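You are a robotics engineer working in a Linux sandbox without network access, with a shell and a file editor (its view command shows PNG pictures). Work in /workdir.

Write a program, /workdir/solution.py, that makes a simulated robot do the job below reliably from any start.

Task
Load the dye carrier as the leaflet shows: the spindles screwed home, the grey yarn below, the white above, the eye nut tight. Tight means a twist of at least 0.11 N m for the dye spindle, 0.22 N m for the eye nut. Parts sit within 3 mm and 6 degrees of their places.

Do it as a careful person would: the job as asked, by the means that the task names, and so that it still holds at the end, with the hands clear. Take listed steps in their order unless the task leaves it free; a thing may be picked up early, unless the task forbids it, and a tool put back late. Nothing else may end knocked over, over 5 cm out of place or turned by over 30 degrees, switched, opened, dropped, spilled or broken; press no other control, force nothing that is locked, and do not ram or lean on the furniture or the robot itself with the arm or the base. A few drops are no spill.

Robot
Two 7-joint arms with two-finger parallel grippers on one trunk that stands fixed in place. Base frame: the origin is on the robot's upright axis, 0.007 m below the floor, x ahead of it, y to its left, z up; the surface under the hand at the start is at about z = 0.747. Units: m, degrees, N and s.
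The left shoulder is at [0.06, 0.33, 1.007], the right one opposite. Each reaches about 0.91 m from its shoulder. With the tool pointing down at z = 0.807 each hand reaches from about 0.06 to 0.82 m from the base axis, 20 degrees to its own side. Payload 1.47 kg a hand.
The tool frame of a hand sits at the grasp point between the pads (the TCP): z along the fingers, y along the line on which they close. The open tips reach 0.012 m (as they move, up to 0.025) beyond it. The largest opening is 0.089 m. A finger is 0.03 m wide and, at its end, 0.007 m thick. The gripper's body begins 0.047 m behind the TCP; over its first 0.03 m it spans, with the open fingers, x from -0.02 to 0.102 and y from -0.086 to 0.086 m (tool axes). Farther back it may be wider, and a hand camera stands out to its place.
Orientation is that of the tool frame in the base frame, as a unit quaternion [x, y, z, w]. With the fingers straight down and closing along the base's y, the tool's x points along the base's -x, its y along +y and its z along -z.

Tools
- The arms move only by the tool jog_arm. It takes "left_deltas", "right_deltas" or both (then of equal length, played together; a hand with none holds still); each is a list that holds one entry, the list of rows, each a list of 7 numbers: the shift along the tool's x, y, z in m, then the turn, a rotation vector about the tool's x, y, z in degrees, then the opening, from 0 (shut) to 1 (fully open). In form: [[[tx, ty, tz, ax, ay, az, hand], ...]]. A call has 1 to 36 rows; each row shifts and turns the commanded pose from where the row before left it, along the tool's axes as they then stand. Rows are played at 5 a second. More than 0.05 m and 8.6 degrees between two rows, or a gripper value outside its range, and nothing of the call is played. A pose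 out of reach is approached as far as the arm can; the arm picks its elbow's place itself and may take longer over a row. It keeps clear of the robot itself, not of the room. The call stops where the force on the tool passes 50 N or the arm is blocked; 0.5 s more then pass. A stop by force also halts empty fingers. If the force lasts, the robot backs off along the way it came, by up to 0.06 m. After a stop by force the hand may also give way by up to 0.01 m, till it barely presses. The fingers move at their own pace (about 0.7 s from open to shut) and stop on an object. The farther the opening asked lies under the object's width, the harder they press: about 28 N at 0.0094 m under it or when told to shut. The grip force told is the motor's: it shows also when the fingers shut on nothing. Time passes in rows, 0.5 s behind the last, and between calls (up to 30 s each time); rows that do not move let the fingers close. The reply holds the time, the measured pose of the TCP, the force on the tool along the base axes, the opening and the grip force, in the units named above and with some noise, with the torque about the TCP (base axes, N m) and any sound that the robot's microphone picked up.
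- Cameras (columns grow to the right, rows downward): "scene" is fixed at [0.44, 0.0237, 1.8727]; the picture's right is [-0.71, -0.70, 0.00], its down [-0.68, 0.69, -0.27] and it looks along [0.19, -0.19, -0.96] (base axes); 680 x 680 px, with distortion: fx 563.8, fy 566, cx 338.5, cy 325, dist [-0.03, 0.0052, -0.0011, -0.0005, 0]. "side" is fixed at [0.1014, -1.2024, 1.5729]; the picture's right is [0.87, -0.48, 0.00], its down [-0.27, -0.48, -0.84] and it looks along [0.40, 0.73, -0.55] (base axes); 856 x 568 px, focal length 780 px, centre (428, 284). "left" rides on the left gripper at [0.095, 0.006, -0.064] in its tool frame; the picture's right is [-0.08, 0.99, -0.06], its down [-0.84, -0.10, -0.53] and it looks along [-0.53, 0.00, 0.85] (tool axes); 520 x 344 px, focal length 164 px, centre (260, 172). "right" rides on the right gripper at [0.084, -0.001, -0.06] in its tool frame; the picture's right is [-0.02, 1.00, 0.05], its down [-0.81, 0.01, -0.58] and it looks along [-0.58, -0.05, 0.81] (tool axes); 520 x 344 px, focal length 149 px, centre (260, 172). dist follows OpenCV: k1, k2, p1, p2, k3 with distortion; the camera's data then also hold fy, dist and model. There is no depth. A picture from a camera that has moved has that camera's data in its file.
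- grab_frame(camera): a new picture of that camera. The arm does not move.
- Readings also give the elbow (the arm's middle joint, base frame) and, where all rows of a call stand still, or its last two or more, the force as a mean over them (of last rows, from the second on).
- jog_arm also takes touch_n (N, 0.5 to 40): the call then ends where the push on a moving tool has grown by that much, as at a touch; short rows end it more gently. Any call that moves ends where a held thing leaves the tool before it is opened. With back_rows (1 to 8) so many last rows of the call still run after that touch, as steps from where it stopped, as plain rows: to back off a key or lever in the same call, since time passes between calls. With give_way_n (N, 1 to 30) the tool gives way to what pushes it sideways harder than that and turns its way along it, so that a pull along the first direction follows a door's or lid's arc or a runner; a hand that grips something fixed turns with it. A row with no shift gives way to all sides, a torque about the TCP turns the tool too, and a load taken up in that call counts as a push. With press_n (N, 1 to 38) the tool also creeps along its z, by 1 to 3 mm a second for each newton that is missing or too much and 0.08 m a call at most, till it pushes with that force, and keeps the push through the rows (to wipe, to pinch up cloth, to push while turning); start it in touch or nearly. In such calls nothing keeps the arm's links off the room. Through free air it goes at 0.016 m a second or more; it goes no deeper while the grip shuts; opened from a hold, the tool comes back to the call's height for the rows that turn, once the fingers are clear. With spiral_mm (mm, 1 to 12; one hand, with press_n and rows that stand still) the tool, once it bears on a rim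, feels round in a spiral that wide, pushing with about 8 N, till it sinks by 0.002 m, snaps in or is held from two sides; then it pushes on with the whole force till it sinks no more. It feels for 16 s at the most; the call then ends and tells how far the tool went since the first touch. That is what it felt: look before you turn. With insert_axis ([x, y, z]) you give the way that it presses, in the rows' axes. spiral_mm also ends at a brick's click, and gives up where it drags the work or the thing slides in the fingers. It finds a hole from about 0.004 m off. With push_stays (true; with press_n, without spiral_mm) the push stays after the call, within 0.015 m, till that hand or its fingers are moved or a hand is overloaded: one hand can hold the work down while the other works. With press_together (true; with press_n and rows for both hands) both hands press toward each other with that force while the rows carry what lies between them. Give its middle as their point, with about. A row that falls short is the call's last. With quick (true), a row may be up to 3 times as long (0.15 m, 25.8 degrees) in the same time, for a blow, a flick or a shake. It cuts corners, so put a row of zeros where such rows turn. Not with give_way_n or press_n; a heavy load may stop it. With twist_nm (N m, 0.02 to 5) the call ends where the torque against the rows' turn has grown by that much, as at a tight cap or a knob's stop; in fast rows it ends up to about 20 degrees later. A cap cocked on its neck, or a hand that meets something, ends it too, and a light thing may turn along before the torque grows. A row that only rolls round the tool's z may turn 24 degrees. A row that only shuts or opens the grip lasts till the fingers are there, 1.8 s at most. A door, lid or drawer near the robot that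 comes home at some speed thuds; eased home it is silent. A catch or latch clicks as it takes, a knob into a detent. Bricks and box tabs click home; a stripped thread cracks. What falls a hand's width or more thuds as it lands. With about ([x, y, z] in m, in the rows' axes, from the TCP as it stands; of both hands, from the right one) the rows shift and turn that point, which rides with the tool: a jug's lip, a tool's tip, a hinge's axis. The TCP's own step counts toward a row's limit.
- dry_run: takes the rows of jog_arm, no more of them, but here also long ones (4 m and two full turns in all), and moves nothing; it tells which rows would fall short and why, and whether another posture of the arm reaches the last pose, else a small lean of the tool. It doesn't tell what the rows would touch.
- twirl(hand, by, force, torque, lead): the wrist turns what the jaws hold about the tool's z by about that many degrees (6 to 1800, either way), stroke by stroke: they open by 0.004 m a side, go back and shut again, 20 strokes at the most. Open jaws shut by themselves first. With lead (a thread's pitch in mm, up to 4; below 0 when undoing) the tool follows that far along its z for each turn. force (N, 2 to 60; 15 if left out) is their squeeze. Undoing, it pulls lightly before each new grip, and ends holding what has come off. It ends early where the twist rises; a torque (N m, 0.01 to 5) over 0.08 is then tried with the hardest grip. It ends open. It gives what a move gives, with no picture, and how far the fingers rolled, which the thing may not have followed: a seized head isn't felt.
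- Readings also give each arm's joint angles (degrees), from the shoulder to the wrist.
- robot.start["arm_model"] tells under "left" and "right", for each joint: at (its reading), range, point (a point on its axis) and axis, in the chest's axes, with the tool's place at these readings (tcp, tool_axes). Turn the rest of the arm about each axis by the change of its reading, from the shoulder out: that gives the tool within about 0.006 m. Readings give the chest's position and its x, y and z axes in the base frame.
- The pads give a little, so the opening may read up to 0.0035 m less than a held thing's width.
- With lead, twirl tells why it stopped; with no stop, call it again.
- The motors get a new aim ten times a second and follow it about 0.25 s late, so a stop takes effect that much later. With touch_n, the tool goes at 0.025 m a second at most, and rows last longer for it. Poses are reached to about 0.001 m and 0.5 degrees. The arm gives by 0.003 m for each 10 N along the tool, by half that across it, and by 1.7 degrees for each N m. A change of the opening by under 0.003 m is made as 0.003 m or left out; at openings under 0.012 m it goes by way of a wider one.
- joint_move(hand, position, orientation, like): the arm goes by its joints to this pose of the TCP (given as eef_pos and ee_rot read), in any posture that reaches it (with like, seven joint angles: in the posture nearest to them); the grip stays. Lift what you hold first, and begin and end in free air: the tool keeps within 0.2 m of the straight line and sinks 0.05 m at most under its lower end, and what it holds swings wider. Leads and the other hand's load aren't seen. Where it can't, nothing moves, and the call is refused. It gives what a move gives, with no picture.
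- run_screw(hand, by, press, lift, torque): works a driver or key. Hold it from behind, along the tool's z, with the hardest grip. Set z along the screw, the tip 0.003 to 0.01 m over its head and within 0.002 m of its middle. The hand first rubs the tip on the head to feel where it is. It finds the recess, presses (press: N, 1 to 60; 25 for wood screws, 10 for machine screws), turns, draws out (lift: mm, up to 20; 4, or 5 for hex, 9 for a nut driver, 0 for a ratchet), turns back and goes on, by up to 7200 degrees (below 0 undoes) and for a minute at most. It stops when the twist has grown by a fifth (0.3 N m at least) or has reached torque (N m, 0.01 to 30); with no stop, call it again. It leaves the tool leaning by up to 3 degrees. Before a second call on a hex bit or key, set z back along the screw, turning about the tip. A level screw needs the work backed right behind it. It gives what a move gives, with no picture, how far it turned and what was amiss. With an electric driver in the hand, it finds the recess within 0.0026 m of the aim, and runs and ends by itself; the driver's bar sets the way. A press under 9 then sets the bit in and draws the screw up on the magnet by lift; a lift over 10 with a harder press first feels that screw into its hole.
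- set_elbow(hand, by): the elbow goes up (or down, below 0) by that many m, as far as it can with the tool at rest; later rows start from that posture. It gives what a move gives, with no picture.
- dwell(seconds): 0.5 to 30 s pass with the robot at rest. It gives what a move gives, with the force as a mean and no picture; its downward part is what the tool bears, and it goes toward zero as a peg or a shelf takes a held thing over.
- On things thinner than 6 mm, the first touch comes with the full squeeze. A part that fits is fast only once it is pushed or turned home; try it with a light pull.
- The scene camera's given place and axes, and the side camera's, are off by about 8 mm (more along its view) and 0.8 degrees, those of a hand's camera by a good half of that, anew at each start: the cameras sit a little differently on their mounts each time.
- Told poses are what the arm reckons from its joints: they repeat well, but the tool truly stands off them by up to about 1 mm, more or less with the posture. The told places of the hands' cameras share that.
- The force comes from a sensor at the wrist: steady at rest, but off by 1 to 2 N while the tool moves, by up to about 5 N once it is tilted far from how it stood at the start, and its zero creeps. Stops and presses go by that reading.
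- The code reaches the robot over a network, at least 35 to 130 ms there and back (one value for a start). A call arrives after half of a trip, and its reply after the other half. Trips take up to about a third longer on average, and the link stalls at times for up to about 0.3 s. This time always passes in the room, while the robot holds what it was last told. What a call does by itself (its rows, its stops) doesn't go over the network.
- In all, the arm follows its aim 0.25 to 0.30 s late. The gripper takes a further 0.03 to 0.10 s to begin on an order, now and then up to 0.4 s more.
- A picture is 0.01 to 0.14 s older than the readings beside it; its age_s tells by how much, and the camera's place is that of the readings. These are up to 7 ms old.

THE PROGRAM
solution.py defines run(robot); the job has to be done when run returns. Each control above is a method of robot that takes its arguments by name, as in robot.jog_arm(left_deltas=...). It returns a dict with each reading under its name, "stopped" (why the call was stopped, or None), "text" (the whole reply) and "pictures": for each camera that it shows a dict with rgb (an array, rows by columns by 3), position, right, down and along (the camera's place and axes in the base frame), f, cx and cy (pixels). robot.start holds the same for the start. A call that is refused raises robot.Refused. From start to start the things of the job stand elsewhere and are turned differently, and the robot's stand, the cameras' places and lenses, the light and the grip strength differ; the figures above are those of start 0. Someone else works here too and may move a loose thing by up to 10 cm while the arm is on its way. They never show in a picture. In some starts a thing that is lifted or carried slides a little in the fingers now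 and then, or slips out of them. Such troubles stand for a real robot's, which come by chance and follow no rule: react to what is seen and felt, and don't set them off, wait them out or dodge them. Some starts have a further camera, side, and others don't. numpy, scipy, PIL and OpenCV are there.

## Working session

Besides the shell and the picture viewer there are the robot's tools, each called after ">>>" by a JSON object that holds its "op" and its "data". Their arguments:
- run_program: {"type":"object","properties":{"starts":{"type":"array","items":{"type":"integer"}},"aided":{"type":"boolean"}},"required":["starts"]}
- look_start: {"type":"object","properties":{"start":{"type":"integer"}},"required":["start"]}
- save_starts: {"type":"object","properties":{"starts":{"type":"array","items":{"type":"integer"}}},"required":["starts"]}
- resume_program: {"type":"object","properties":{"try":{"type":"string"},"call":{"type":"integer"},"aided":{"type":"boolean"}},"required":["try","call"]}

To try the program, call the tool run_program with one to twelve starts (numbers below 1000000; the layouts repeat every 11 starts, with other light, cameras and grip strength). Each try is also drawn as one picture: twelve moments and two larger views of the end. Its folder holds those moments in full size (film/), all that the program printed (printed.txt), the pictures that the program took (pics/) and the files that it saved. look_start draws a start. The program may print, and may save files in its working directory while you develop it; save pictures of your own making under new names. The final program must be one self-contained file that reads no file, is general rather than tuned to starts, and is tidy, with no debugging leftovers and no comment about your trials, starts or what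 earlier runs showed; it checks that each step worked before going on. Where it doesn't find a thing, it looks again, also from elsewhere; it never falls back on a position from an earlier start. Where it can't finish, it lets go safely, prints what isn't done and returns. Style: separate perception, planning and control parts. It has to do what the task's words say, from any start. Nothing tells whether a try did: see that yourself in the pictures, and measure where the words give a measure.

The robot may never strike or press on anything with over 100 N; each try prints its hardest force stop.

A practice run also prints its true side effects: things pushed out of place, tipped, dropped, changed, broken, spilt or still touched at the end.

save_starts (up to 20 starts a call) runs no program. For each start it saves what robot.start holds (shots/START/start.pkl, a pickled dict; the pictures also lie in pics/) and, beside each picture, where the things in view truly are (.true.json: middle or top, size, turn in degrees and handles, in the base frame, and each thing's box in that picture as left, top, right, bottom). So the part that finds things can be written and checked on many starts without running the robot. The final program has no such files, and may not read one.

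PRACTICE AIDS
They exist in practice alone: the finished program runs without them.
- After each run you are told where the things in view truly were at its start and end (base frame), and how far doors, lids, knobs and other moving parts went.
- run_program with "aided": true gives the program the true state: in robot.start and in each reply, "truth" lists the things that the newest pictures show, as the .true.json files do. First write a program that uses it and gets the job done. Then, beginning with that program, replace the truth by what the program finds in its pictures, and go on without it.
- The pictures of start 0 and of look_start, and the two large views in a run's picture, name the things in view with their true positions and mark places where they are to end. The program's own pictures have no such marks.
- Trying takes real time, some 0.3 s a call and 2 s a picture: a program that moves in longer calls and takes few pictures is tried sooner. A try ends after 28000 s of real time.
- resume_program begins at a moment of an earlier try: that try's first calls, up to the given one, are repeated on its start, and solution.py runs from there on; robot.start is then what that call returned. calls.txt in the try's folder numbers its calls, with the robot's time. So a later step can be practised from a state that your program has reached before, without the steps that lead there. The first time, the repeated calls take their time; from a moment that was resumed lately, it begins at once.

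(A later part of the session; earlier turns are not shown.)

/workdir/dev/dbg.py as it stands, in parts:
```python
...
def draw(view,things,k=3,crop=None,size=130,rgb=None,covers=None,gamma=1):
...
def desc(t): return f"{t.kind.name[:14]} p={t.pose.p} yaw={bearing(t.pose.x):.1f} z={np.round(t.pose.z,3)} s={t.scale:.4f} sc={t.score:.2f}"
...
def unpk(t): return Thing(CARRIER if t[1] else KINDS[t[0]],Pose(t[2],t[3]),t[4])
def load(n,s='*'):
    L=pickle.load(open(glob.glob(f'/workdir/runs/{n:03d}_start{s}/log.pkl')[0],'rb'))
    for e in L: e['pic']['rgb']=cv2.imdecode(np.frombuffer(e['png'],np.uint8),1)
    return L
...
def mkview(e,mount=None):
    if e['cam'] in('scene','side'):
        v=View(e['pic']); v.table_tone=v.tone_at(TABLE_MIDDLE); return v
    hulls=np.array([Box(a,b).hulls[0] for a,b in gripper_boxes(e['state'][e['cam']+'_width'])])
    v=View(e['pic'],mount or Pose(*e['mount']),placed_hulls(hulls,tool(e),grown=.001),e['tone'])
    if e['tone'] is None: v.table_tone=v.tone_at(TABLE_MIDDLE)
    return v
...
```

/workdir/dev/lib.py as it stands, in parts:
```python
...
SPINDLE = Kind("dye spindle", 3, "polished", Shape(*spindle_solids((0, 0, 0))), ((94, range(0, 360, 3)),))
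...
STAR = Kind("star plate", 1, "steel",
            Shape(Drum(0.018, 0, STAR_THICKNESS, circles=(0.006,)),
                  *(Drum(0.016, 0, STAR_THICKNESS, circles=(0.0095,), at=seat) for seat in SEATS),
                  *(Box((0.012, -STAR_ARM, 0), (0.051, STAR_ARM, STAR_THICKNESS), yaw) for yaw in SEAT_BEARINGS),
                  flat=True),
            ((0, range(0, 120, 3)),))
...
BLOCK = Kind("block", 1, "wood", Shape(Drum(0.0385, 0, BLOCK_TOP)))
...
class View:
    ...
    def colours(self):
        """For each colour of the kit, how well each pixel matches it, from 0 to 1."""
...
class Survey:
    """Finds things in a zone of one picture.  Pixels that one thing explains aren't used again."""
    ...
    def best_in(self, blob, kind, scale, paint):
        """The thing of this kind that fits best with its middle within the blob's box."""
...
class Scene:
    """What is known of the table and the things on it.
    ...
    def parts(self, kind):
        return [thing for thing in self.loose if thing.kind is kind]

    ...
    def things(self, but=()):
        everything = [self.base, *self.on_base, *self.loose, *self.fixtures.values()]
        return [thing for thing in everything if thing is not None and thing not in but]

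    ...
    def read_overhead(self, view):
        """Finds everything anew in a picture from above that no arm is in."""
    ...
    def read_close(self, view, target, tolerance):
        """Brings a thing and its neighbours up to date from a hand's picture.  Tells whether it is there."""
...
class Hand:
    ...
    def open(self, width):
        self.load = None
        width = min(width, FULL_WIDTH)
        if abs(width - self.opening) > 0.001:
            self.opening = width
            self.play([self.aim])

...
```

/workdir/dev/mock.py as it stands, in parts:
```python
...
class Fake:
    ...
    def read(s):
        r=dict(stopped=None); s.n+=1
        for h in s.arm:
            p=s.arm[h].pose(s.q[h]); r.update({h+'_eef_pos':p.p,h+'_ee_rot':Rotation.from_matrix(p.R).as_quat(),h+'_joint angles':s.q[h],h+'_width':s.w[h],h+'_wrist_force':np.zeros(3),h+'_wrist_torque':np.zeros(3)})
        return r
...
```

>>> {"op": "run_program", "data": {"starts": [11,13,15,16,17,18,19,20,21], "aided": true}}

```text
start 11: the program ran to its end; ended at 1435 s after 876 calls; force stops 0; side effects: none; picture: runs/027_start11/film.png
truly, at the start (base frame, m): carrier base middle [0.716, -0.155, 0.836], turned 36.0 degrees; grey trial package middle [0.55, 0.154, 0.77], turned 141.0 degrees; white trial package middle [0.756, -0.358, 0.77], turned 83.0 degrees; package spacer middle [0.635, -0.406, 0.751], turned 79.0 degrees; sealing cone middle [0.476, -0.366, 0.753], turned -107.0 degrees; grey trial package middle [0.473, 0.287, 0.77], turned 71.0 degrees; white trial package middle [0.563, -0.471, 0.77], turned -132.0 degrees; package spacer middle [0.554, 0.27, 0.751], turned -117.0 degrees; sealing cone middle [0.842, 0.182, 0.753], turned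 169.0 degrees; grey trial package middle [0.717, 0.186, 0.77], turned 60.0 degrees; white trial package middle [0.638, -0.574, 0.77], turned 92.0 degrees; package spacer middle [0.505, -0.211, 0.751], turned -65.0 degrees; sealing cone middle [0.867, -0.515, 0.753], turned -155.0 degrees; star plate middle [0.77, -0.483, 0.763], turned -75.0 degrees; thick washer middle [0.633, 0.3, 0.751], turned 169.0 degrees; dye spindle middle [0.814, 0.245, 0.759], turned 74.0 degrees
truly, at the end (base frame, m): carrier base middle [0.482, -0.089, 0.836], turned 38.0 degrees; grey trial package middle [0.444, -0.041, 0.807], turned -98.0 degrees; white trial package middle [0.459, -0.146, 0.862], turned 171.0 degrees; package spacer middle [0.459, -0.147, 0.834], turned 6.0 degrees; sealing cone middle [0.543, -0.081, 0.891], turned -69.0 degrees; grey trial package middle [0.543, -0.081, 0.807], turned 58.0 degrees; white trial package middle [0.543, -0.08, 0.862], turned -123.0 degrees; package spacer middle [0.544, -0.08, 0.834], turned -95.0 degrees; sealing cone middle [0.46, -0.146, 0.891], turned 96.0 degrees; grey trial package middle [0.46, -0.146, 0.807], turned -12.0 degrees; white trial package middle [0.444, -0.041, 0.862], turned 99.0 degrees; package spacer middle [0.444, -0.041, 0.835], turned 15.0 degrees; sealing cone middle [0.444, -0.042, 0.891], turned -46.0 degrees; star plate middle [0.497, -0.087, 0.901], turned -82.0 degrees; thick washer middle [0.482, -0.09, 0.907], turned 87.0 degrees; dye spindle middle [0.444, -0.041, 0.837], turned -69.0 degrees
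The carrier is loaded.

start 13: the program ran to its end; ended at 1557 s after 967 calls; force stops 0; side effects: none; picture: runs/027_start13/film.png
truly, at the start (base frame, m): carrier base middle [0.668, -0.059, 0.829], turned 40.0 degrees; grey trial package middle [0.475, -0.112, 0.763], turned 152.0 degrees; white trial package middle [0.582, -0.36, 0.763], turned -121.0 degrees; package spacer middle [0.488, 0.248, 0.745], turned -176.0 degrees; sealing cone middle [0.7, -0.324, 0.747], turned 82.0 degrees; grey trial package middle [0.593, 0.431, 0.763], turned -102.0 degrees; white trial package middle [0.732, 0.309, 0.763], turned -5.0 degrees; package spacer middle [0.801, 0.171, 0.745], turned -179.0 degrees; sealing cone middle [0.477, -0.212, 0.747], turned -94.0 degrees; grey trial package middle [0.813, 0.384, 0.763], turned -158.0 degrees; white trial package middle [0.662, -0.236, 0.763], turned -19.0 degrees; package spacer middle [0.59, 0.256, 0.745], turned -55.0 degrees; sealing cone middle [0.698, -0.387, 0.747], turned -116.0 degrees; star plate middle [0.812, -0.4, 0.757], turned -92.0 degrees; thick washer middle [0.565, -0.194, 0.745], turned 108.0 degrees; dye spindle middle [0.846, -0.055, 0.753], turned -8.0 degrees
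truly, at the end (base frame, m): carrier base middle [0.548, -0.009, 0.829], turned 44.0 degrees; grey trial package middle [0.607, 0.006, 0.801], turned 126.0 degrees; white trial package middle [0.505, 0.036, 0.854], turned -127.0 degrees; package spacer middle [0.606, 0.006, 0.828], turned -179.0 degrees; sealing cone middle [0.531, -0.066, 0.883], turned 115.0 degrees; grey trial package middle [0.506, 0.035, 0.801], turned 136.0 degrees; white trial package middle [0.606, 0.006, 0.854], turned -11.0 degrees; package spacer middle [0.531, -0.066, 0.828], turned 117.0 degrees; sealing cone middle [0.606, 0.006, 0.883], turned -80.0 degrees; grey trial package middle [0.531, -0.067, 0.801], turned 120.0 degrees; white trial package middle [0.531, -0.066, 0.854], turned 5.0 degrees; package spacer middle [0.506, 0.035, 0.828], turned 59.0 degrees; sealing cone middle [0.505, 0.035, 0.883], turned -113.0 degrees; star plate middle [0.563, -0.005, 0.893], turned -76.0 degrees; thick washer middle [0.547, -0.008, 0.9], turned 121.0 degrees; dye spindle middle [0.531, -0.067, 0.83], turned 117.0 degrees
Trouble: the left hand fell short of its aim.
The carrier is loaded.

start 15: the program ran to its end; ended at 400 s after 175 calls; force stops 0; side effects: none; picture: runs/027_start15/film.png
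truly, at the start (base frame, m): carrier base middle [0.511, -0.063, 0.834], turned -97.0 degrees; grey trial package middle [0.724, 0.553, 0.77], turned -179.0 degrees; white trial package middle [0.35, -0.134, 0.77], turned -162.0 degrees; package spacer middle [0.521, -0.245, 0.753], turned 72.0 degrees; sealing cone middle [0.736, 0.429, 0.755], turned 51.0 degrees; grey trial package middle [0.356, -0.335, 0.77], turned 34.0 degrees; white trial package middle [0.556, 0.352, 0.77], turned -71.0 degrees; package spacer middle [0.542, 0.517, 0.753], turned 59.0 degrees; sealing cone middle [0.608, -0.218, 0.755], turned 108.0 degrees; grey trial package middle [0.728, 0.309, 0.77], turned 70.0 degrees; white trial package middle [0.723, -0.042, 0.77], turned 58.0 degrees; package spacer middle [0.721, -0.182, 0.753], turned -165.0 degrees; sealing cone middle [0.817, 0.068, 0.755], turned 18.0 degrees; star plate middle [0.714, -0.341, 0.765], turned -91.0 degrees; thick washer middle [0.886, 0.245, 0.752], turned 103.0 degrees; dye spindle middle [0.565, 0.118, 0.76], turned -77.0 degrees
truly, at the end (base frame, m): carrier base middle [0.511, -0.063, 0.834], turned -97.0 degrees; grey trial package middle [0.724, 0.553, 0.77], turned -179.0 degrees; white trial package middle [0.35, -0.134, 0.77], turned -162.0 degrees; package spacer middle [0.521, -0.245, 0.753], turned 72.0 degrees; sealing cone middle [0.736, 0.429, 0.755], turned 51.0 degrees; grey trial package middle [0.356, -0.335, 0.77], turned 34.0 degrees; white trial package middle [0.556, 0.352, 0.77], turned -71.0 degrees; package spacer middle [0.542, 0.517, 0.753], turned 59.0 degrees; sealing cone middle [0.608, -0.218, 0.755], turned 108.0 degrees; grey trial package middle [0.728, 0.309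, 0.77], turned 70.0 degrees; white trial package middle [0.723, -0.042, 0.77], turned 58.0 degrees; package spacer middle [0.721, -0.182, 0.753], turned -165.0 degrees; sealing cone middle [0.817, 0.068, 0.755], turned 18.0 degrees; star plate middle [0.714, -0.341, 0.765], turned -91.0 degrees; thick washer middle [0.886, 0.245, 0.752], turned 103.0 degrees; dye spindle middle [0.565, 0.118, 0.76], turned -77.0 degrees
Trouble: the post isn't as high as it looks.
Trouble: the post isn't as high as it looks.
Trouble: the post isn't as high as it looks.
Trouble: the post isn't as high as it looks.
Trouble: the post isn't as high as it looks.
Trouble: the post isn't as high as it looks.
Not done: the base within reach, spindle 1 started, spindle 1 screwed home, spindle 1 tight, spindle 2 started, spindle 2 screwed home, spindle 2 tight, spindle 3 started, spindle 3 screwed home, spindle 3 tight, grey package 1 on, grey package 2 on, grey package 3 on, package spacer 1 on, package spacer 2 on, package spacer 3 on, white package 1 on, white package 2 on, white package 3 on, sealing cone 1 on, sealing cone 2 on, sealing cone 3 on, star plate on, thick washer on, eye nut started, eye nut tight.

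start 16: the program ran to its end; ended at 1381 s after 879 calls; force stops 0; side effects: none; picture: runs/027_start16/film.png
truly, at the start (base frame, m): carrier base middle [0.643, 0.049, 0.831], turned -97.0 degrees; grey trial package middle [0.702, -0.172, 0.762], turned 40.0 degrees; white trial package middle [0.482, 0.293, 0.762], turned 132.0 degrees; package spacer middle [0.788, 0.097, 0.743], turned -161.0 degrees; sealing cone middle [0.822, -0.207, 0.745], turned 24.0 degrees; grey trial package middle [0.465, -0.051, 0.762], turned 122.0 degrees; white trial package middle [0.479, 0.157, 0.762], turned -78.0 degrees; package spacer middle [0.561, 0.303, 0.743], turned 68.0 degrees; sealing cone middle [0.526, -0.282, 0.745], turned -100.0 degrees; grey trial package middle [0.612, 0.367, 0.762], turned 158.0 degrees; white trial package middle [0.808, 0.218, 0.762], turned 121.0 degrees; package spacer middle [0.905, 0.336, 0.743], turned 123.0 degrees; sealing cone middle [0.734, 0.388, 0.745], turned 83.0 degrees; star plate middle [0.782, -0.353, 0.755], turned -94.0 degrees; thick washer middle [0.707, -0.258, 0.743], turned 158.0 degrees; dye spindle middle [0.69, 0.461, 0.751], turned -15.0 degrees
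truly, at the end (base frame, m): carrier base middle [0.546, -0.005, 0.831], turned -101.0 degrees; grey trial package middle [0.503, -0.053, 0.801], turned -79.0 degrees; white trial package middle [0.526, 0.054, 0.857], turned 74.0 degrees; package spacer middle [0.504, -0.052, 0.829], turned 120.0 degrees; sealing cone middle [0.607, -0.018, 0.887], turned 43.0 degrees; grey trial package middle [0.526, 0.055, 0.801], turned 172.0 degrees; white trial package middle [0.504, -0.052, 0.857], turned -50.0 degrees; package spacer middle [0.526, 0.055, 0.829], turned 167.0 degrees; sealing cone middle [0.503, -0.053, 0.888], turned -87.0 degrees; grey trial package middle [0.608, -0.018, 0.801], turned 168.0 degrees; white trial package middle [0.607, -0.018, 0.857], turned 120.0 degrees; package spacer middle [0.608, -0.018, 0.829], turned 131.0 degrees; sealing cone middle [0.526, 0.055, 0.887], turned 40.0 degrees; star plate middle [0.56, -0.008, 0.898], turned -102.0 degrees; thick washer middle [0.546, -0.005, 0.905], turned 169.0 degrees; dye spindle middle [0.608, -0.018, 0.832], turned -75.0 degrees
The carrier is loaded.

start 17: the program ran to its end; ended at 1365 s after 823 calls; force stops 0; side effects: none; picture: runs/027_start17/film.png
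truly, at the start (base frame, m): carrier base middle [0.698, 0.161, 0.833], turned -173.0 degrees; grey trial package middle [0.734, -0.012, 0.764], turned 27.0 degrees; white trial package middle [0.535, 0.368, 0.764], turned -171.0 degrees; package spacer middle [0.495, 0.549, 0.745], turned 158.0 degrees; sealing cone middle [0.757, 0.471, 0.747], turned -71.0 degrees; grey trial package middle [0.594, -0.133, 0.764], turned 139.0 degrees; white trial package middle [0.452, -0.003, 0.764], turned 62.0 degrees; package spacer middle [0.824, 0.556, 0.745], turned -26.0 degrees; sealing cone middle [0.468, -0.289, 0.747], turned 135.0 degrees; grey trial package middle [0.305, 0.434, 0.764], turned -99.0 degrees; white trial package middle [0.416, 0.407, 0.764], turned 16.0 degrees; package spacer middle [0.606, -0.027, 0.745], turned 110.0 degrees; sealing cone middle [0.532, -0.11, 0.747], turned -105.0 degrees; star plate middle [0.738, -0.296, 0.757], turned -76.0 degrees; thick washer middle [0.67, -0.233, 0.745], turned 161.0 degrees; dye spindle middle [0.496, 0.171, 0.753], turned -168.0 degrees
truly, at the end (base frame, m): carrier base middle [0.464, 0.068, 0.833], turned -176.0 degrees; grey trial package middle [0.469, 0.005, 0.803], turned -55.0 degrees; white trial package middle [0.407, 0.096, 0.859], turned 123.0 degrees; package spacer middle [0.406, 0.095, 0.831], turned -107.0 degrees; sealing cone middle [0.469, 0.005, 0.889], turned -176.0 degrees; grey trial package middle [0.516, 0.103, 0.803], turned 172.0 degrees; white trial package middle [0.469, 0.006, 0.859], turned 73.0 degrees; package spacer middle [0.469, 0.005, 0.831], turned -97.0 degrees; sealing cone middle [0.516, 0.103, 0.889], turned 169.0 degrees; grey trial package middle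 [0.407, 0.096, 0.803], turned 80.0 degrees; white trial package middle [0.516, 0.104, 0.859], turned 4.0 degrees; package spacer middle [0.517, 0.103, 0.831], turned 118.0 degrees; sealing cone middle [0.407, 0.096, 0.889], turned -111.0 degrees; star plate middle [0.686, -0.254, 0.757], turned -69.0 degrees; thick washer middle [0.67, -0.233, 0.745], turned 161.0 degrees; dye spindle middle [0.516, 0.104, 0.834], turned -28.0 degrees
Trouble: the left hand shut to 35 mm, not on 49 mm.
Trouble: the package spacer slipped out of the left hand.
Trouble: the star plate slipped out of the right hand.
Trouble: the right hand shut to 0 mm, not on 18 mm.
Trouble: the right hand shut to 0 mm, not on 18 mm.
Trouble: the right hand shut to 0 mm, not on 18 mm.
Trouble: the right hand shut to 0 mm, not on 18 mm.
Trouble: the right hand shut to 0 mm, not on 18 mm.
Not done: star plate on, thick washer on, eye nut started, eye nut tight.

start 18: the program ran to its end; ended at 1538 s after 907 calls; force stops 0; side effects: none; picture: runs/027_start18/film.png
truly, at the start (base frame, m): carrier base middle [0.688, -0.105, 0.833], turned 65.0 degrees; grey trial package middle [0.799, -0.259, 0.769], turned 128.0 degrees; white trial package middle [0.471, 0.011, 0.769], turned -33.0 degrees; package spacer middle [0.703, -0.393, 0.751], turned 26.0 degrees; sealing cone middle [0.623, 0.273, 0.753], turned 116.0 degrees; grey trial package middle [0.786, 0.057, 0.769], turned -165.0 degrees; white trial package middle [0.574, -0.291, 0.769], turned 179.0 degrees; package spacer middle [0.44, -0.212, 0.751], turned 175.0 degrees; sealing cone middle [0.687, -0.54, 0.753], turned 141.0 degrees; grey trial package middle [0.586, -0.505, 0.769], turned 81.0 degrees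; white trial package middle [0.514, 0.137, 0.769], turned -128.0 degrees; package spacer middle [0.757, 0.202, 0.751], turned -105.0 degrees; sealing cone middle [0.486, 0.321, 0.753], turned 146.0 degrees; star plate middle [0.763, -0.461, 0.763], turned -88.0 degrees; thick washer middle [0.542, -0.431, 0.75], turned 110.0 degrees; dye spindle middle [0.541, -0.122, 0.759], turned 162.0 degrees
truly, at the end (base frame, m): carrier base middle [0.485, -0.09, 0.833], turned 74.0 degrees; grey trial package middle [0.499, -0.148, 0.806], turned 73.0 degrees; white trial package middle [0.428, -0.075, 0.858], turned 5.0 degrees; package spacer middle [0.5, -0.148, 0.832], turned -9.0 degrees; sealing cone middle [0.428, -0.075, 0.887], turned 70.0 degrees; grey trial package middle [0.428, -0.075, 0.806], turned 53.0 degrees; white trial package middle [0.527, -0.049, 0.858], turned -127.0 degrees; package spacer middle [0.428, -0.074, 0.832], turned 98.0 degrees; sealing cone middle [0.499, -0.148, 0.887], turned -135.0 degrees; grey trial package middle [0.527, -0.049, 0.806], turned 176.0 degrees; white trial package middle [0.501, -0.148, 0.858], turned 147.0 degrees; package spacer middle [0.527, -0.049, 0.832], turned -81.0 degrees; sealing cone middle [0.527, -0.049, 0.887], turned 151.0 degrees; star plate middle [0.497, -0.08, 0.897], turned -46.0 degrees; thick washer middle [0.485, -0.09, 0.903], turned 114.0 degrees; dye spindle middle [0.528, -0.049, 0.835], turned -126.0 degrees
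Trouble: the right hand shut to 38 mm, not on 52 mm.
The carrier is loaded.

start 19: the program ran to its end; ended at 922 s after 345 calls; force stops 0; side effects: none; picture: runs/027_start19/film.png
truly, at the start (base frame, m): carrier base middle [0.746, -0.149, 0.829], turned 71.0 degrees; grey trial package middle [0.72, 0.11, 0.758], turned 21.0 degrees; white trial package middle [0.505, 0.253, 0.758], turned -178.0 degrees; package spacer middle [0.622, -0.542, 0.739], turned -11.0 degrees; sealing cone middle [0.715, -0.313, 0.741], turned 105.0 degrees; grey trial package middle [0.52, -0.118, 0.758], turned -110.0 degrees; white trial package middle [0.448, -0.066, 0.758], turned -58.0 degrees; package spacer middle [0.722, 0.202, 0.739], turned 25.0 degrees; sealing cone middle [0.47, 0.148, 0.741], turned -61.0 degrees; grey trial package middle [0.566, -0.468, 0.758], turned 67.0 degrees; white trial package middle [0.622, -0.363, 0.758], turned 77.0 degrees; package spacer middle [0.557, -0.217, 0.739], turned -118.0 degrees; sealing cone middle [0.602, 0.089, 0.741], turned 86.0 degrees; star plate middle [0.803, -0.557, 0.751], turned -87.0 degrees; thick washer middle [0.714, -0.393, 0.738], turned -141.0 degrees; dye spindle middle [0.83, 0.171, 0.747], turned 177.0 degrees
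truly, at the end (base frame, m): carrier base middle [0.5, -0.072, 0.829], turned -18.0 degrees; grey trial package middle [0.72, 0.11, 0.758], turned 21.0 degrees; white trial package middle [0.505, 0.253, 0.758], turned -178.0 degrees; package spacer middle [0.622, -0.542, 0.739], turned -11.0 degrees; sealing cone middle [0.715, -0.313, 0.741], turned 105.0 degrees; grey trial package middle [0.459, -0.285, 0.758], turned -128.0 degrees; white trial package middle [0.46, -0.403, 0.758], turned -102.0 degrees; package spacer middle [0.722, 0.202, 0.739], turned 25.0 degrees; sealing cone middle [0.47, 0.148, 0.741], turned -61.0 degrees; grey trial package middle [0.566, -0.468, 0.758], turned 67.0 degrees; white trial package middle [0.622, -0.363, 0.758], turned 77.0 degrees; package spacer middle [0.509, -0.232, 0.739], turned -40.0 degrees; sealing cone middle [0.603, 0.088, 0.741], turned 86.0 degrees; star plate middle [0.803, -0.557, 0.751], turned -87.0 degrees; thick washer middle [0.714, -0.393, 0.738], turned -141.0 degrees; dye spindle middle [0.52, -0.01, 0.83], turned 169.0 degrees
Trouble: there is no way to take the dye spindle.
Trouble: there is no way to take the dye spindle.
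Trouble: the left fingers came down on something.
Trouble: there is no way to take the dye spindle.
Trouble: there is no way to take the dye spindle.
Trouble: there is no way to take the dye spindle.
Trouble: the left fingers came down on something.
Not done: spindle 3 started, spindle 3 screwed home, spindle 3 tight, grey package 1 on, grey package 2 on, grey package 3 on, package spacer 1 on, package spacer 2 on, package spacer 3 on, white package 1 on, white package 2 on, white package 3 on, sealing cone 1 on, sealing cone 2 on, sealing cone 3 on, star plate on, thick washer on, eye nut started, eye nut tight.

start 20: the program ran to its end; ended at 1564 s after 974 calls; force stops 0; side effects: none; picture: runs/027_start20/film.png
truly, at the start (base frame, m): carrier base middle [0.637, -0.085, 0.816], turned -75.0 degrees; grey trial package middle [0.805, 0.264, 0.752], turned -21.0 degrees; white trial package middle [0.697, -0.233, 0.752], turned -94.0 degrees; package spacer middle [0.447, 0.105, 0.735], turned -43.0 degrees; sealing cone middle [0.892, -0.372, 0.737], turned 112.0 degrees; grey trial package middle [0.465, -0.095, 0.752], turned -25.0 degrees; white trial package middle [0.526, -0.483, 0.752], turned -120.0 degrees; package spacer middle [0.78, -0.35, 0.735], turned 153.0 degrees; sealing cone middle [0.719, 0.173, 0.737], turned 49.0 degrees; grey trial package middle [0.398, 0.014, 0.752], turned -35.0 degrees; white trial package middle [0.493, -0.019, 0.752], turned 35.0 degrees; package spacer middle [0.595, -0.296, 0.735], turned 173.0 degrees; sealing cone middle [0.626, 0.366, 0.737], turned 84.0 degrees; star plate middle [0.739, -0.509, 0.747], turned -99.0 degrees; thick washer middle [0.8, -0.265, 0.734], turned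 62.0 degrees; dye spindle middle [0.5, 0.386, 0.742], turned -176.0 degrees
truly, at the end (base frame, m): carrier base middle [0.484, -0.089, 0.816], turned -70.0 degrees; grey trial package middle [0.473, -0.147, 0.788], turned -105.0 degrees; white trial package middle [0.474, -0.147, 0.84], turned -65.0 degrees; package spacer middle [0.539, -0.07, 0.814], turned -7.0 degrees; sealing cone middle [0.474, -0.147, 0.868], turned 161.0 degrees; grey trial package middle [0.539, -0.07, 0.788], turned -9.0 degrees; white trial package middle [0.439, -0.052, 0.84], turned -111.0 degrees; package spacer middle [0.473, -0.147, 0.814], turned 90.0 degrees; sealing cone middle [0.439, -0.052, 0.868], turned -11.0 degrees; grey trial package middle [0.439, -0.052, 0.788], turned -25.0 degrees; white trial package middle [0.538, -0.07, 0.84], turned 50.0 degrees; package spacer middle [0.439, -0.051, 0.814], turned -81.0 degrees; sealing cone middle [0.539, -0.069, 0.868], turned 84.0 degrees; star plate middle [0.498, -0.084, 0.878], turned -70.0 degrees; thick washer middle [0.484, -0.089, 0.884], turned 122.0 degrees; dye spindle middle [0.539, -0.069, 0.817], turned 96.0 degrees
Trouble: the left fingers came down on something.
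Trouble: the right fingers came down on something.
The carrier is loaded.

start 21: the program ran to its end; ended at 1408 s after 876 calls; force stops 0; side effects: none; picture: runs/027_start21/film.png
truly, at the start (base frame, m): carrier base middle [0.741, -0.17, 0.828], turned -84.0 degrees; grey trial package middle [0.503, -0.425, 0.765], turned -167.0 degrees; white trial package middle [0.704, -0.305, 0.765], turned -124.0 degrees; package spacer middle [0.508, 0.172, 0.748], turned -96.0 degrees; sealing cone middle [0.403, -0.499, 0.75], turned 23.0 degrees; grey trial package middle [0.627, 0.176, 0.765], turned -79.0 degrees; white trial package middle [0.414, -0.134, 0.765], turned -19.0 degrees; package spacer middle [0.908, -0.343, 0.748], turned -101.0 degrees; sealing cone middle [0.51, -0.211, 0.75], turned -39.0 degrees; grey trial package middle [0.789, 0.035, 0.765], turned -81.0 degrees; white trial package middle [0.475, 0.075, 0.765], turned -103.0 degrees; package spacer middle [0.754, 0.168, 0.748], turned -21.0 degrees; sealing cone middle [0.395, 0.227, 0.75], turned -83.0 degrees; star plate middle [0.789, -0.441, 0.76], turned -91.0 degrees; thick washer middle [0.566, -0.074, 0.747], turned 36.0 degrees; dye spindle middle [0.868, 0.316, 0.755], turned -123.0 degrees
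truly, at the end (base frame, m): carrier base middle [0.528, -0.047, 0.828], turned -73.0 degrees; grey trial package middle [0.584, -0.031, 0.801], turned -168.0 degrees; white trial package middle [0.485, -0.008, 0.853], turned -126.0 degrees; package spacer middle [0.584, -0.03, 0.827], turned -57.0 degrees; sealing cone middle [0.516, -0.104, 0.881], turned 55.0 degrees; grey trial package middle [0.486, -0.008, 0.801], turned -62.0 degrees; white trial package middle [0.584, -0.03, 0.853], turned -22.0 degrees; package spacer middle [0.515, -0.104, 0.827], turned 173.0 degrees; sealing cone middle [0.485, -0.008, 0.881], turned 28.0 degrees; grey trial package middle [0.516, -0.104, 0.801], turned -132.0 degrees; white trial package middle [0.516, -0.104, 0.853], turned -127.0 degrees; package spacer middle [0.485, -0.007, 0.827], turned 17.0 degrees; sealing cone middle [0.584, -0.03, 0.881], turned -26.0 degrees; star plate middle [0.543, -0.044, 0.89], turned -73.0 degrees; thick washer middle [0.528, -0.047, 0.896], turned 88.0 degrees; dye spindle middle [0.485, -0.008, 0.83], turned -98.0 degrees
Trouble: the sealing cone isn't down in its place.
The carrier is loaded.
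```

```bash
cd /workdir; ./sm 27 | grep -v "post isn't" | cut -c1-110; ./tr 27 15 6 40 | grep -E "TOUCH|SEE|touch/" | cut -c1-150
```

```text
== 027_start11 CHECKPOINT 872 step 27 withdraw 
== 027_start13 CHECKPOINT 962 step 27 withdraw 
   422 (ck 397) 12 stack MISHAP the left hand fell short of its aim
== 027_start15 CHECKPOINT 171 step 2 withdraw 
== 027_start16 CHECKPOINT 875 step 27 withdraw 
== 027_start17 CHECKPOINT 818 step 24 withdraw 
   489 (ck 479) 15 stack MISHAP the left hand shut to 35 mm, not on 49 mm
   506 (ck 479) 15 stack MISHAP the package spacer slipped out of the left hand
   757 (ck 746) 23 stack MISHAP the star plate slipped out of the right hand
   769 (ck 746) 23 stack MISHAP the right hand shut to 0 mm, not on 18 mm
   781 (ck 746) 23 stack MISHAP the right hand shut to 0 mm, not on 18 mm
   794 (ck 746) 23 stack MISHAP the right hand shut to 0 mm, not on 18 mm
   806 (ck 746) 23 stack MISHAP the right hand shut to 0 mm, not on 18 mm
   818 (ck 746) 23 stack MISHAP the right hand shut to 0 mm, not on 18 mm
== 027_start18 CHECKPOINT 902 step 27 withdraw 
   477 (ck 468) 13 stack MISHAP the right hand shut to 38 mm, not on 52 mm
== 027_start19 CHECKPOINT 341 step 9 withdraw 
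   212 (ck 206) 5 start_screw MISHAP there is no way to take the dye spindle
   297 (ck 297) 8 start_screw MISHAP there is no way to take the dye spindle
   309 (ck 297) 8 start_screw MISHAP the left fingers came down on something
   318 (ck 297) 8 start_screw MISHAP there is no way to take the dye spindle
   325 (ck 297) 8 start_screw MISHAP there is no way to take the dye spindle
   332 (ck 297) 8 start_screw MISHAP there is no way to take the dye spindle
   341 (ck 297) 8 start_screw MISHAP the left fingers came down on something
== 027_start20 CHECKPOINT 969 step 27 withdraw 
   269 (ck 262) 8 start_screw MISHAP the left fingers came down on something
   388 (ck 382) 11 stack MISHAP the right fingers came down on something
== 027_start21 CHECKPOINT 872 step 27 withdraw 
   651 (ck 625) 20 stack MISHAP the sealing cone isn't down in its place
7 31.9 l _to2/touch/open 0.6198 0.2258 0.856 F 0.4 -0.3 0.0 w 0.0 q7 0.0 
8 33.0 l _to2/touch/move 0.6202 0.2261 0.8063 F 0.0 0.2 0.5 w 0.0 q7 0.0 
9 34.7 l _to2/touch/feel 0.6202 0.2261 0.7892 F 0.1 -0.2 0.6 w 0.0 q7 0.0  ST 5: TOUCH
10 35.6 l _to2/touch/move 0.6202 0.2261 0.7924 F 0.3 0.0 0.0 w 0.0 q7 0.0 
11 37.1 l _to2/touch/feel 0.6202 0.2262 0.7893 F 0.0 -0.2 0.2 w 0.0 q7 0.0  ST 4: TOUCH
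12 38.3 l _to2/touch/move 0.6195 0.2265 0.8558 F 0.2 -0.2 -0.1 w 0.0 q7 0.0 
   TOUCH [0.62, 0.226, 0.742] rise 23.0
   SEE True  m=[0.512, -0.0647, 0.8504] yaw=112.6  s=0.9463 sc=0.93 moved [17.6, 7.8, -0.0] err [1.0, -1.7, 16.4]
33 75.4 l _to2/touch/open 0.5109 -0.0636 0.9978 F -0.3 0.2 0.0 w 0.0 q7 0.1 
34 76.4 l _to2/touch/move 0.5107 -0.0635 0.9478 F 0.0 0.2 0.2 w 0.0 q7 0.2 
35 78.1 l _to2/touch/feel 0.5109 -0.0637 0.9439 F 0.0 0.4 0.3 w 0.0 q7 0.2  ST 5: TOUCH
36 79.2 l _to2/touch/move 0.5104 -0.0628 0.9972 F -0.3 0.7 0.1 w 0.0 q7 0.2 
   TOUCH [0.5112, -0.0634, 0.9112] rise 8.4
```

```bash
cd /workdir && ./t 27 15 >/dev/null; grep SURVEY runs/027_start15/trace.txt | sed 's/.*nut/nut/' ; cat > /tmp/a.py <<'E'
exec(open('/workdir/dev/dbg.py').read())
L=load(27,15); e=L[0]; v=mkview(e); S=Scene(); S.read_overhead(v)
a=draw(v,S.things(),k=2,crop=np.array([.65,.1,.74]),size=380,rgb=e['pic']['rgb'])
L=load(27,17); e=L[-1]; v=mkview(e); S=Scene(); th=[unpk(t) for t in e['things']]; S.base=th[0]; S.loose=th[1:]; S.table=e['table']; t=S.parts(STAR)[0]; S.read_close(v,t,.005)
print([x for x in e['truth'] if 'star' in x['name']],desc(t),S.table)
b=draw(v,S.parts(STAR)+S.parts(BLOCK),k=4,crop=t.middle,size=190,rgb=e['pic']['rgb'])
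cv2.imwrite('v/a.png',np.hstack([a,b])[...,::-1])
E
python3 /tmp/a.py; ./tr 27 17 750 769 | cut -c1-160
```

```text
nut(0.58,-0.39,0.78) spindle(0.55,0.11,0.70) spindle(0.51,0.18,0.66) spindle(0.43,0.24,0.66) leaflet(0.94,-0.02,0.96) rack(1.02,-0.33,0.42) block(0.70,-0.37,0.63)
nut(0.60,-0.37,0.77) spindle(0.57,0.11,0.70) spindle(0.45,0.24,0.65) spindle(0.53,0.18,0.64) leaflet(0.94,-0.02,0.98) rack(1.05,0.24,0.44) block(0.71,-0.35,0.63)
nut(0.60,-0.37,0.77) spindle(0.57,0.11,0.70) spindle(0.53,0.18,0.66) spindle(0.45,0.23,0.65) leaflet(0.94,-0.02,0.96) rack(1.01,-0.32,0.42) block(0.71,-0.35,0.63)
nut(0.60,-0.37,0.77) spindle(0.57,0.11,0.67) spindle(0.45,0.23,0.65) spindle(0.53,0.18,0.64) leaflet(0.94,-0.02,0.98) rack(1.04,0.24,0.43) block(0.71,-0.35,0.63)
nut(0.60,-0.37,0.77) spindle(0.57,0.11,0.70) spindle(0.45,0.23,0.66) spindle(0.53,0.18,0.65) leaflet(0.94,-0.02,0.96) rack(1.01,-0.32,0.43) block(0.71,-0.35,0.63)
nut(0.60,-0.37,0.77) spindle(0.57,0.11,0.70) spindle(0.53,0.18,0.66) spindle(0.45,0.23,0.65) leaflet(0.94,-0.02,0.98) rack(1.04,0.24,0.43) block(0.71,-0.35,0.63)
[{'name': 'star plate', 'centre': [0.686, -0.254, 0.757], 'size': [0.143, 0.128, 0.005], 'yaw': -69.0, 'tilt': 9, 'foot_top_z': [0.739, 0.774]}] star plate p=[ 0.6713 -0.2586  0.7557] yaw=22.5 z=[0. 0. 1.] s=1.0216 sc=0.63 0.7406248675727088
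750 1209.8 r swing/swing/joint_move 0.4527 -0.6954 1.0025 F -0.8 -0.6 0.7 w 0.0888 q7 -33.4 
751 1212.2 r swing/swing/joint_move 0.7163 -0.3267 0.8582 F -0.6 -0.5 0.8 w 0.0888 q7 -67.5 
752 PIC 86 right pick/look_from/look
   SEE True star plate m=[0.7227, -0.2986, 0.7583] yaw=14.2  s=1.0216 sc=0.87 moved [-1.1, 0.8, 0.3] err [-15.3, -2.6, 1.3]
753 1214.5 r pick/descend/move 0.7151 -0.3265 0.8366 F -0.8 -0.5 0.7 w 0.0439 q7 -66.7 
754 1218.1 r pick/descend/feel 0.7128 -0.3332 0.7834 F -0.8 -0.5 1.0 w 0.0439 q7 -66.1 
755 1219.3 r pick/grip/shuts_on 0.7128 -0.3332 0.7835 F -1.0 -0.4 1.1 w 0.0184 q7 -66.1 
756 1220.9 r shift/pick/move 0.7142 -0.3241 0.8575 F -1.0 -0.6 -1.0 w 0.0184 q7 -66.8 
757 1222.7 r travel/swing/joint_move 0.6524 -0.2948 0.8651 F -0.2 -0.6 1.5 w 0.0 q7 -64.7 dq=22 stopped: the held thing left the tool
MISHAP the star plate slipped out of the right hand
CHECKPOINT 757 mishap
758 1223.6 r withdraw/let_go/open 0.6538 -0.2943 0.8652 F -0.8 -0.3 0.7 w 0.012 q7 -64.8 
759 1227.0 r withdraw/let_go 0.6554 -0.2863 0.9347 F -0.9 -0.5 0.8 w 0.012 q7 -65.8 
760 1229.5 r swing/swing/joint_move 0.4346 -0.6527 1.0213 F -0.9 -0.5 0.6 w 0.012 q7 -32.9 
761 1232.0 r swing/swing/joint_move 0.0936 -0.7056 1.0587 F -0.7 -0.6 0.8 w 0.012 q7 0.8 
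762 PIC 87 scene _ps2/survey
   SURVEY base(0.46,0.07,0.84) washer(0.67,-0.23,0.71) plate(0.67,-0.26,0.93) nut(0.57,-0.37,0.77) leaflet(0.93,0.08,0.97) rack(0.65,0.28,0.77) block(0.72,-0.28
763 1238.8 r pick/look_from/open 0.0929 -0.7047 1.0576 F -0.8 -0.5 0.8 w 0.0888 q7 0.7 
764 1241.4 r swing/swing/joint_move 0.4514 -0.6381 0.9819 F -1.0 -0.6 0.8 w 0.0888 q7 24.7 dq=7
765 1244.0 r swing/swing/joint_move 0.6448 -0.2399 0.8565 F -0.8 -0.4 0.7 w 0.0888 q7 48.1 
766 PIC 88 right pick/look_from/look
   SEE True star plate m=[0.6712, -0.2588, 0.7583] yaw=22.4  s=1.0216 sc=0.65 moved [1.0, 1.6, 0.3] err [-14.8, -4.8, 1.3]
767 1245.4 r pick/descend/move 0.6454 -0.2383 0.8348 F -0.5 -0.2 1.0 w 0.0444 q7 46.6 
768 1248.2 r pick/descend/feel 0.6453 -0.239 0.7812 F -0.9 -0.4 0.7 w 0.0444 q7 46.6 
769 1249.3 r pick/grip/shuts_on 0.6452 -0.239 0.7811 F -0.8 -0.5 0.8 w 0.0 q7 46.6 
MISHAP the right hand shut to 0 mm, not on 18 mm
CHECKPOINT 769 mishap
```

View /workdir/v/a.png

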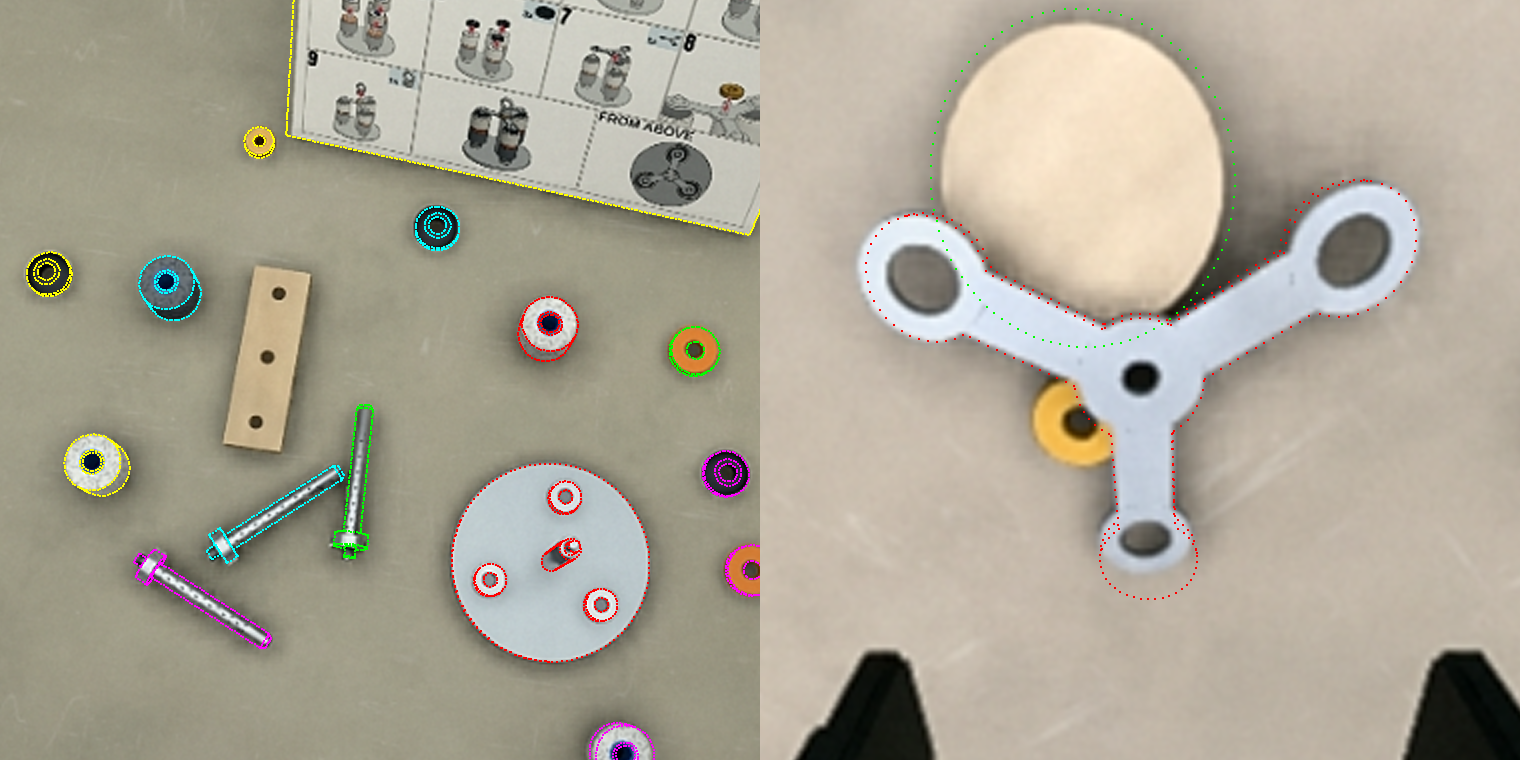

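```bash
cd /workdir && ./tr 27 19 206 341 | grep -E "SEE|MISHAP|descend/feel" | cut -c1-150; cat > /tmp/a.py <<'E'
exec(open('/workdir/dev/dbg.py').read())
L=load(27,15); e=L[0]; v=mkview(e); S=Scene(); fw=Survey.find_wood
def f(s,k,b):
    t=s.best_in(b,k,1.,s.view.colours['wood']); r=fw(s,k,b); print(cv2.boundingRect(b.astype(np.uint8)),t.middle,t.score,r and r.score); return r
Survey.find_wood=f; S.read_overhead(v)
L=load(27,19); ims=[]
for e in [e for e in L if e['n']>297 and e['cam']!='scene'][:6]:
    v=mkview(e); S=Scene(); th=[unpk(t) for t in e['things']]; S.base=th[0]; S.loose=th[3:]; S.table=e['table']; t=S.parts(SPINDLE)[0]; S.drift.pairs={1:1}; S.read_close(v,t,.005)
    ims.append(draw(v,S.loose,k=2,crop=t.middle,size=250,rgb=e['pic']['rgb']))
cv2.imwrite('v/a.png',np.vstack([np.hstack(ims[:3]),np.hstack(ims[3:])])[...,::-1])
E
python3 /tmp/a.py
```

```text
   SEE True dye spindle m=[0.5815, 0.0865, 0.7507] yaw=-115.8 z=[-0.895, 0.432, -0.113] s=1.0543 sc=0.76 moved [4.8, 5.7, -0.7] err [-20.5, -2.5, 9.7]
MISHAP there is no way to take the dye spindle
   SEE True dye spindle m=[0.587, 0.1709, 0.7475] yaw=59.4 z=[0.859, -0.507, -0.07] s=1.0543 sc=0.87 moved [0.1, 0.9, -0.0] err [-15.0, 81.9, 6.5]
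222 480.3 l pick/descend/feel 0.5612 0.1868 0.7674 F 0.9 -0.5 0.2 w 0.0244 q7 165.9 
MISHAP there is no way to take the dye spindle
   SEE True dye spindle m=[0.5765, 0.0861, 0.7498] yaw=-113.2 z=[-0.919, 0.394, -0.018] s=1.0543 sc=0.82 moved [-1.4, 0.3, 2.3] err [-25.5, -2.9, 8.8]
309 674.9 l pick/descend/feel 0.5959 0.0782 0.7723 F 0.8 -0.4 0.5 w 0.0351 q7 2.0  ST 11: TOUCH
MISHAP the left fingers came down on something
   SEE True dye spindle m=[0.5777, 0.084, 0.7532] yaw=-113.1 z=[-0.919, 0.392, 0.035] s=1.0543 sc=0.88 moved [-2.3, -3.8, 5.6] err [-24.3, -4.0, 12.2]
MISHAP there is no way to take the dye spindle
   SEE True dye spindle m=[0.5779, 0.0841, 0.7532] yaw=-113.4 z=[-0.917, 0.397, 0.035] s=1.0543 sc=0.92 moved [-2.2, -3.5, 5.6] err [-24.1, -3.9, 12.2
MISHAP there is no way to take the dye spindle
   SEE True dye spindle m=[0.5777, 0.084, 0.7532] yaw=-113.3 z=[-0.918, 0.396, 0.035] s=1.0543 sc=0.90 moved [-2.5, -3.6, 5.6] err [-24.3, -4.0, 12.2]
MISHAP there is no way to take the dye spindle
   SEE True dye spindle m=[0.5781, 0.085, 0.7476] yaw=-113.4 z=[-0.915, 0.397, -0.07] s=1.0543 sc=0.84 moved [-2.0, -2.8, -0.0] err [-23.9, -3.0, 6.6]
341 912.9 l pick/descend/feel 0.5965 0.0774 0.7733 F 0.6 -0.1 0.3 w 0.0344 q7 2.4  ST 11: TOUCH
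MISHAP the left fingers came down on something
(188, 217, 163, 195) [0.5532 0.1868 0.754 ] 0.39780306816101074 0.3914850652217865
(537, 241, 92, 139) [ 0.693  -0.4322  0.754 ] 0.2819085121154785 None
(361, 388, 123, 62) [ 0.4447 -0.1794  0.754 ] 0.27291712164878845 None
(54, 71, 44, 47) [1.0231 0.6161 0.754 ] 0.2769639790058136 None
(354, 332, 44, 45) [0.5706 0.0251 0.754 ] 0.2822912335395813 None
(553, 77, 43, 44) [ 1.0163 -0.3343  0.754 ] 0.42385363578796387 0.4305703639984131
(0, 357, 27, 64) [0.4559 0.7069 0.754 ] 0.17899182438850403 NoneTraceback (most recent call last):
  File "/tmp/a.py", line 10, in <module>
    cv2.imwrite('v/a.png',np.vstack([np.hstack(ims[:3]),np.hstack(ims[3:])])[...,::-1])
                          ~~~~~~~~~^^^^^^^^^^^^^^^^^^^^^^^^^^^^^^^^^^^^^^^^^
    return _nx.concatenate(arrs, 0, dtype=dtype, casting=casting)
           ~~~~~~~~~~~~~~~^^^^^^^^^^^^^^^^^^^^^^^^^^^^^^^^^^^^^^^
ValueError: all the input array dimensions except for the concatenation axis must match exactly, but along dimension 1, the array at index 0 has size 1500 and the array at index 1 has size 1000
```

View /workdir/v/a.png

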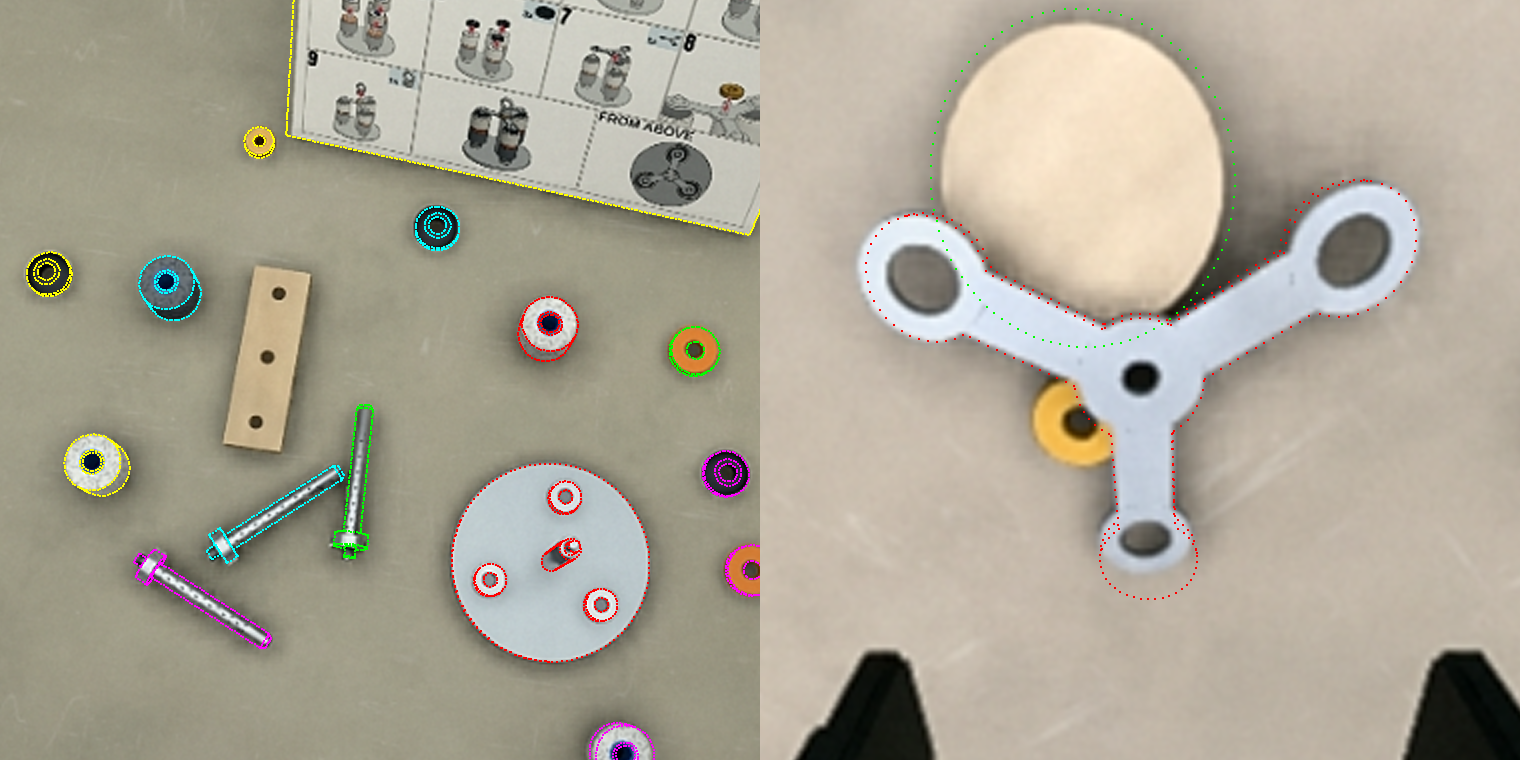

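```bash
cd /workdir && sed -i 's/np.vstack(\[np.hstack(ims\[:3\]),np.hstack(ims\[3:\])\])/np.hstack(ims[:3])/; s/print(cv2.bound.*r and r.score); //' /tmp/a.py; python3 /tmp/a.py; grep SURVEY runs/027_start19/trace.txt | grep -o "cone([^)]*)" | tr '\n' ' '; grep -h SURVEY runs/02[67]_*/trace.txt | grep -o "rack([^)]*)" | cut -c6- | uniq | tr '\n' ' '
```

```text
cone(0.48,0.16,0.95) cone(0.72,-0.30,0.95) cone(0.47,0.15,0.95) cone(0.72,-0.31,0.95) cone(0.47,0.15,0.95) cone(0.72,-0.31,0.95) cone(0.47,0.15,0.95) cone(0.72,-0.31,0.95) cone(0.47,0.15,0.95) cone(0.72,-0.31,0.95) cone(0.47,0.15,0.95) cone(0.72,-0.31,0.95) cone(0.72,-0.31,0.95) cone(0.47,0.15,0.95) 0.72,0.27,0.88) 0.72,0.27,0.89) 0.72,0.27,0.88) 0.72,0.27,0.89) 0.67,0.23,0.87) 0.66,0.23,0.87) 0.66,0.24,0.77) 0.66,0.24,0.88) 0.59,0.14,0.47) 0.58,0.12,0.48) 0.58,0.12,0.47) 0.58,0.12,0.48) 0.58,0.12,0.47) 0.60,0.11,0.49) 0.72,0.06,0.77) 0.69,0.17,0.83) 0.69,0.17,0.84) 1.02,-0.33,0.42) 1.05,0.24,0.44) 1.01,-0.32,0.42) 1.04,0.24,0.43) 1.01,-0.32,0.43) 1.04,0.24,0.43) 0.66,0.22,0.85) 0.64,0.30,0.79) 0.65,0.28,0.78) 0.65,0.28,0.79) 0.65,0.28,0.77) 0.65,0.29,0.76) 0.65,0.28,0.78) 0.65,0.28,0.77) 0.65,0.28,0.79) 0.67,0.11,0.85) 0.65,0.10,0.84) 0.59,0.14,0.47) 0.60,0.11,0.51) 0.69,0.01,0.74) 0.63,0.02,0.46) 0.69,0.01,0.74) 0.70,0.07,0.88) 0.69,0.08,0.83) 0.69,0.08,0.88) 0.69,0.11,0.88) 0.67,0.11,0.88) 
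```

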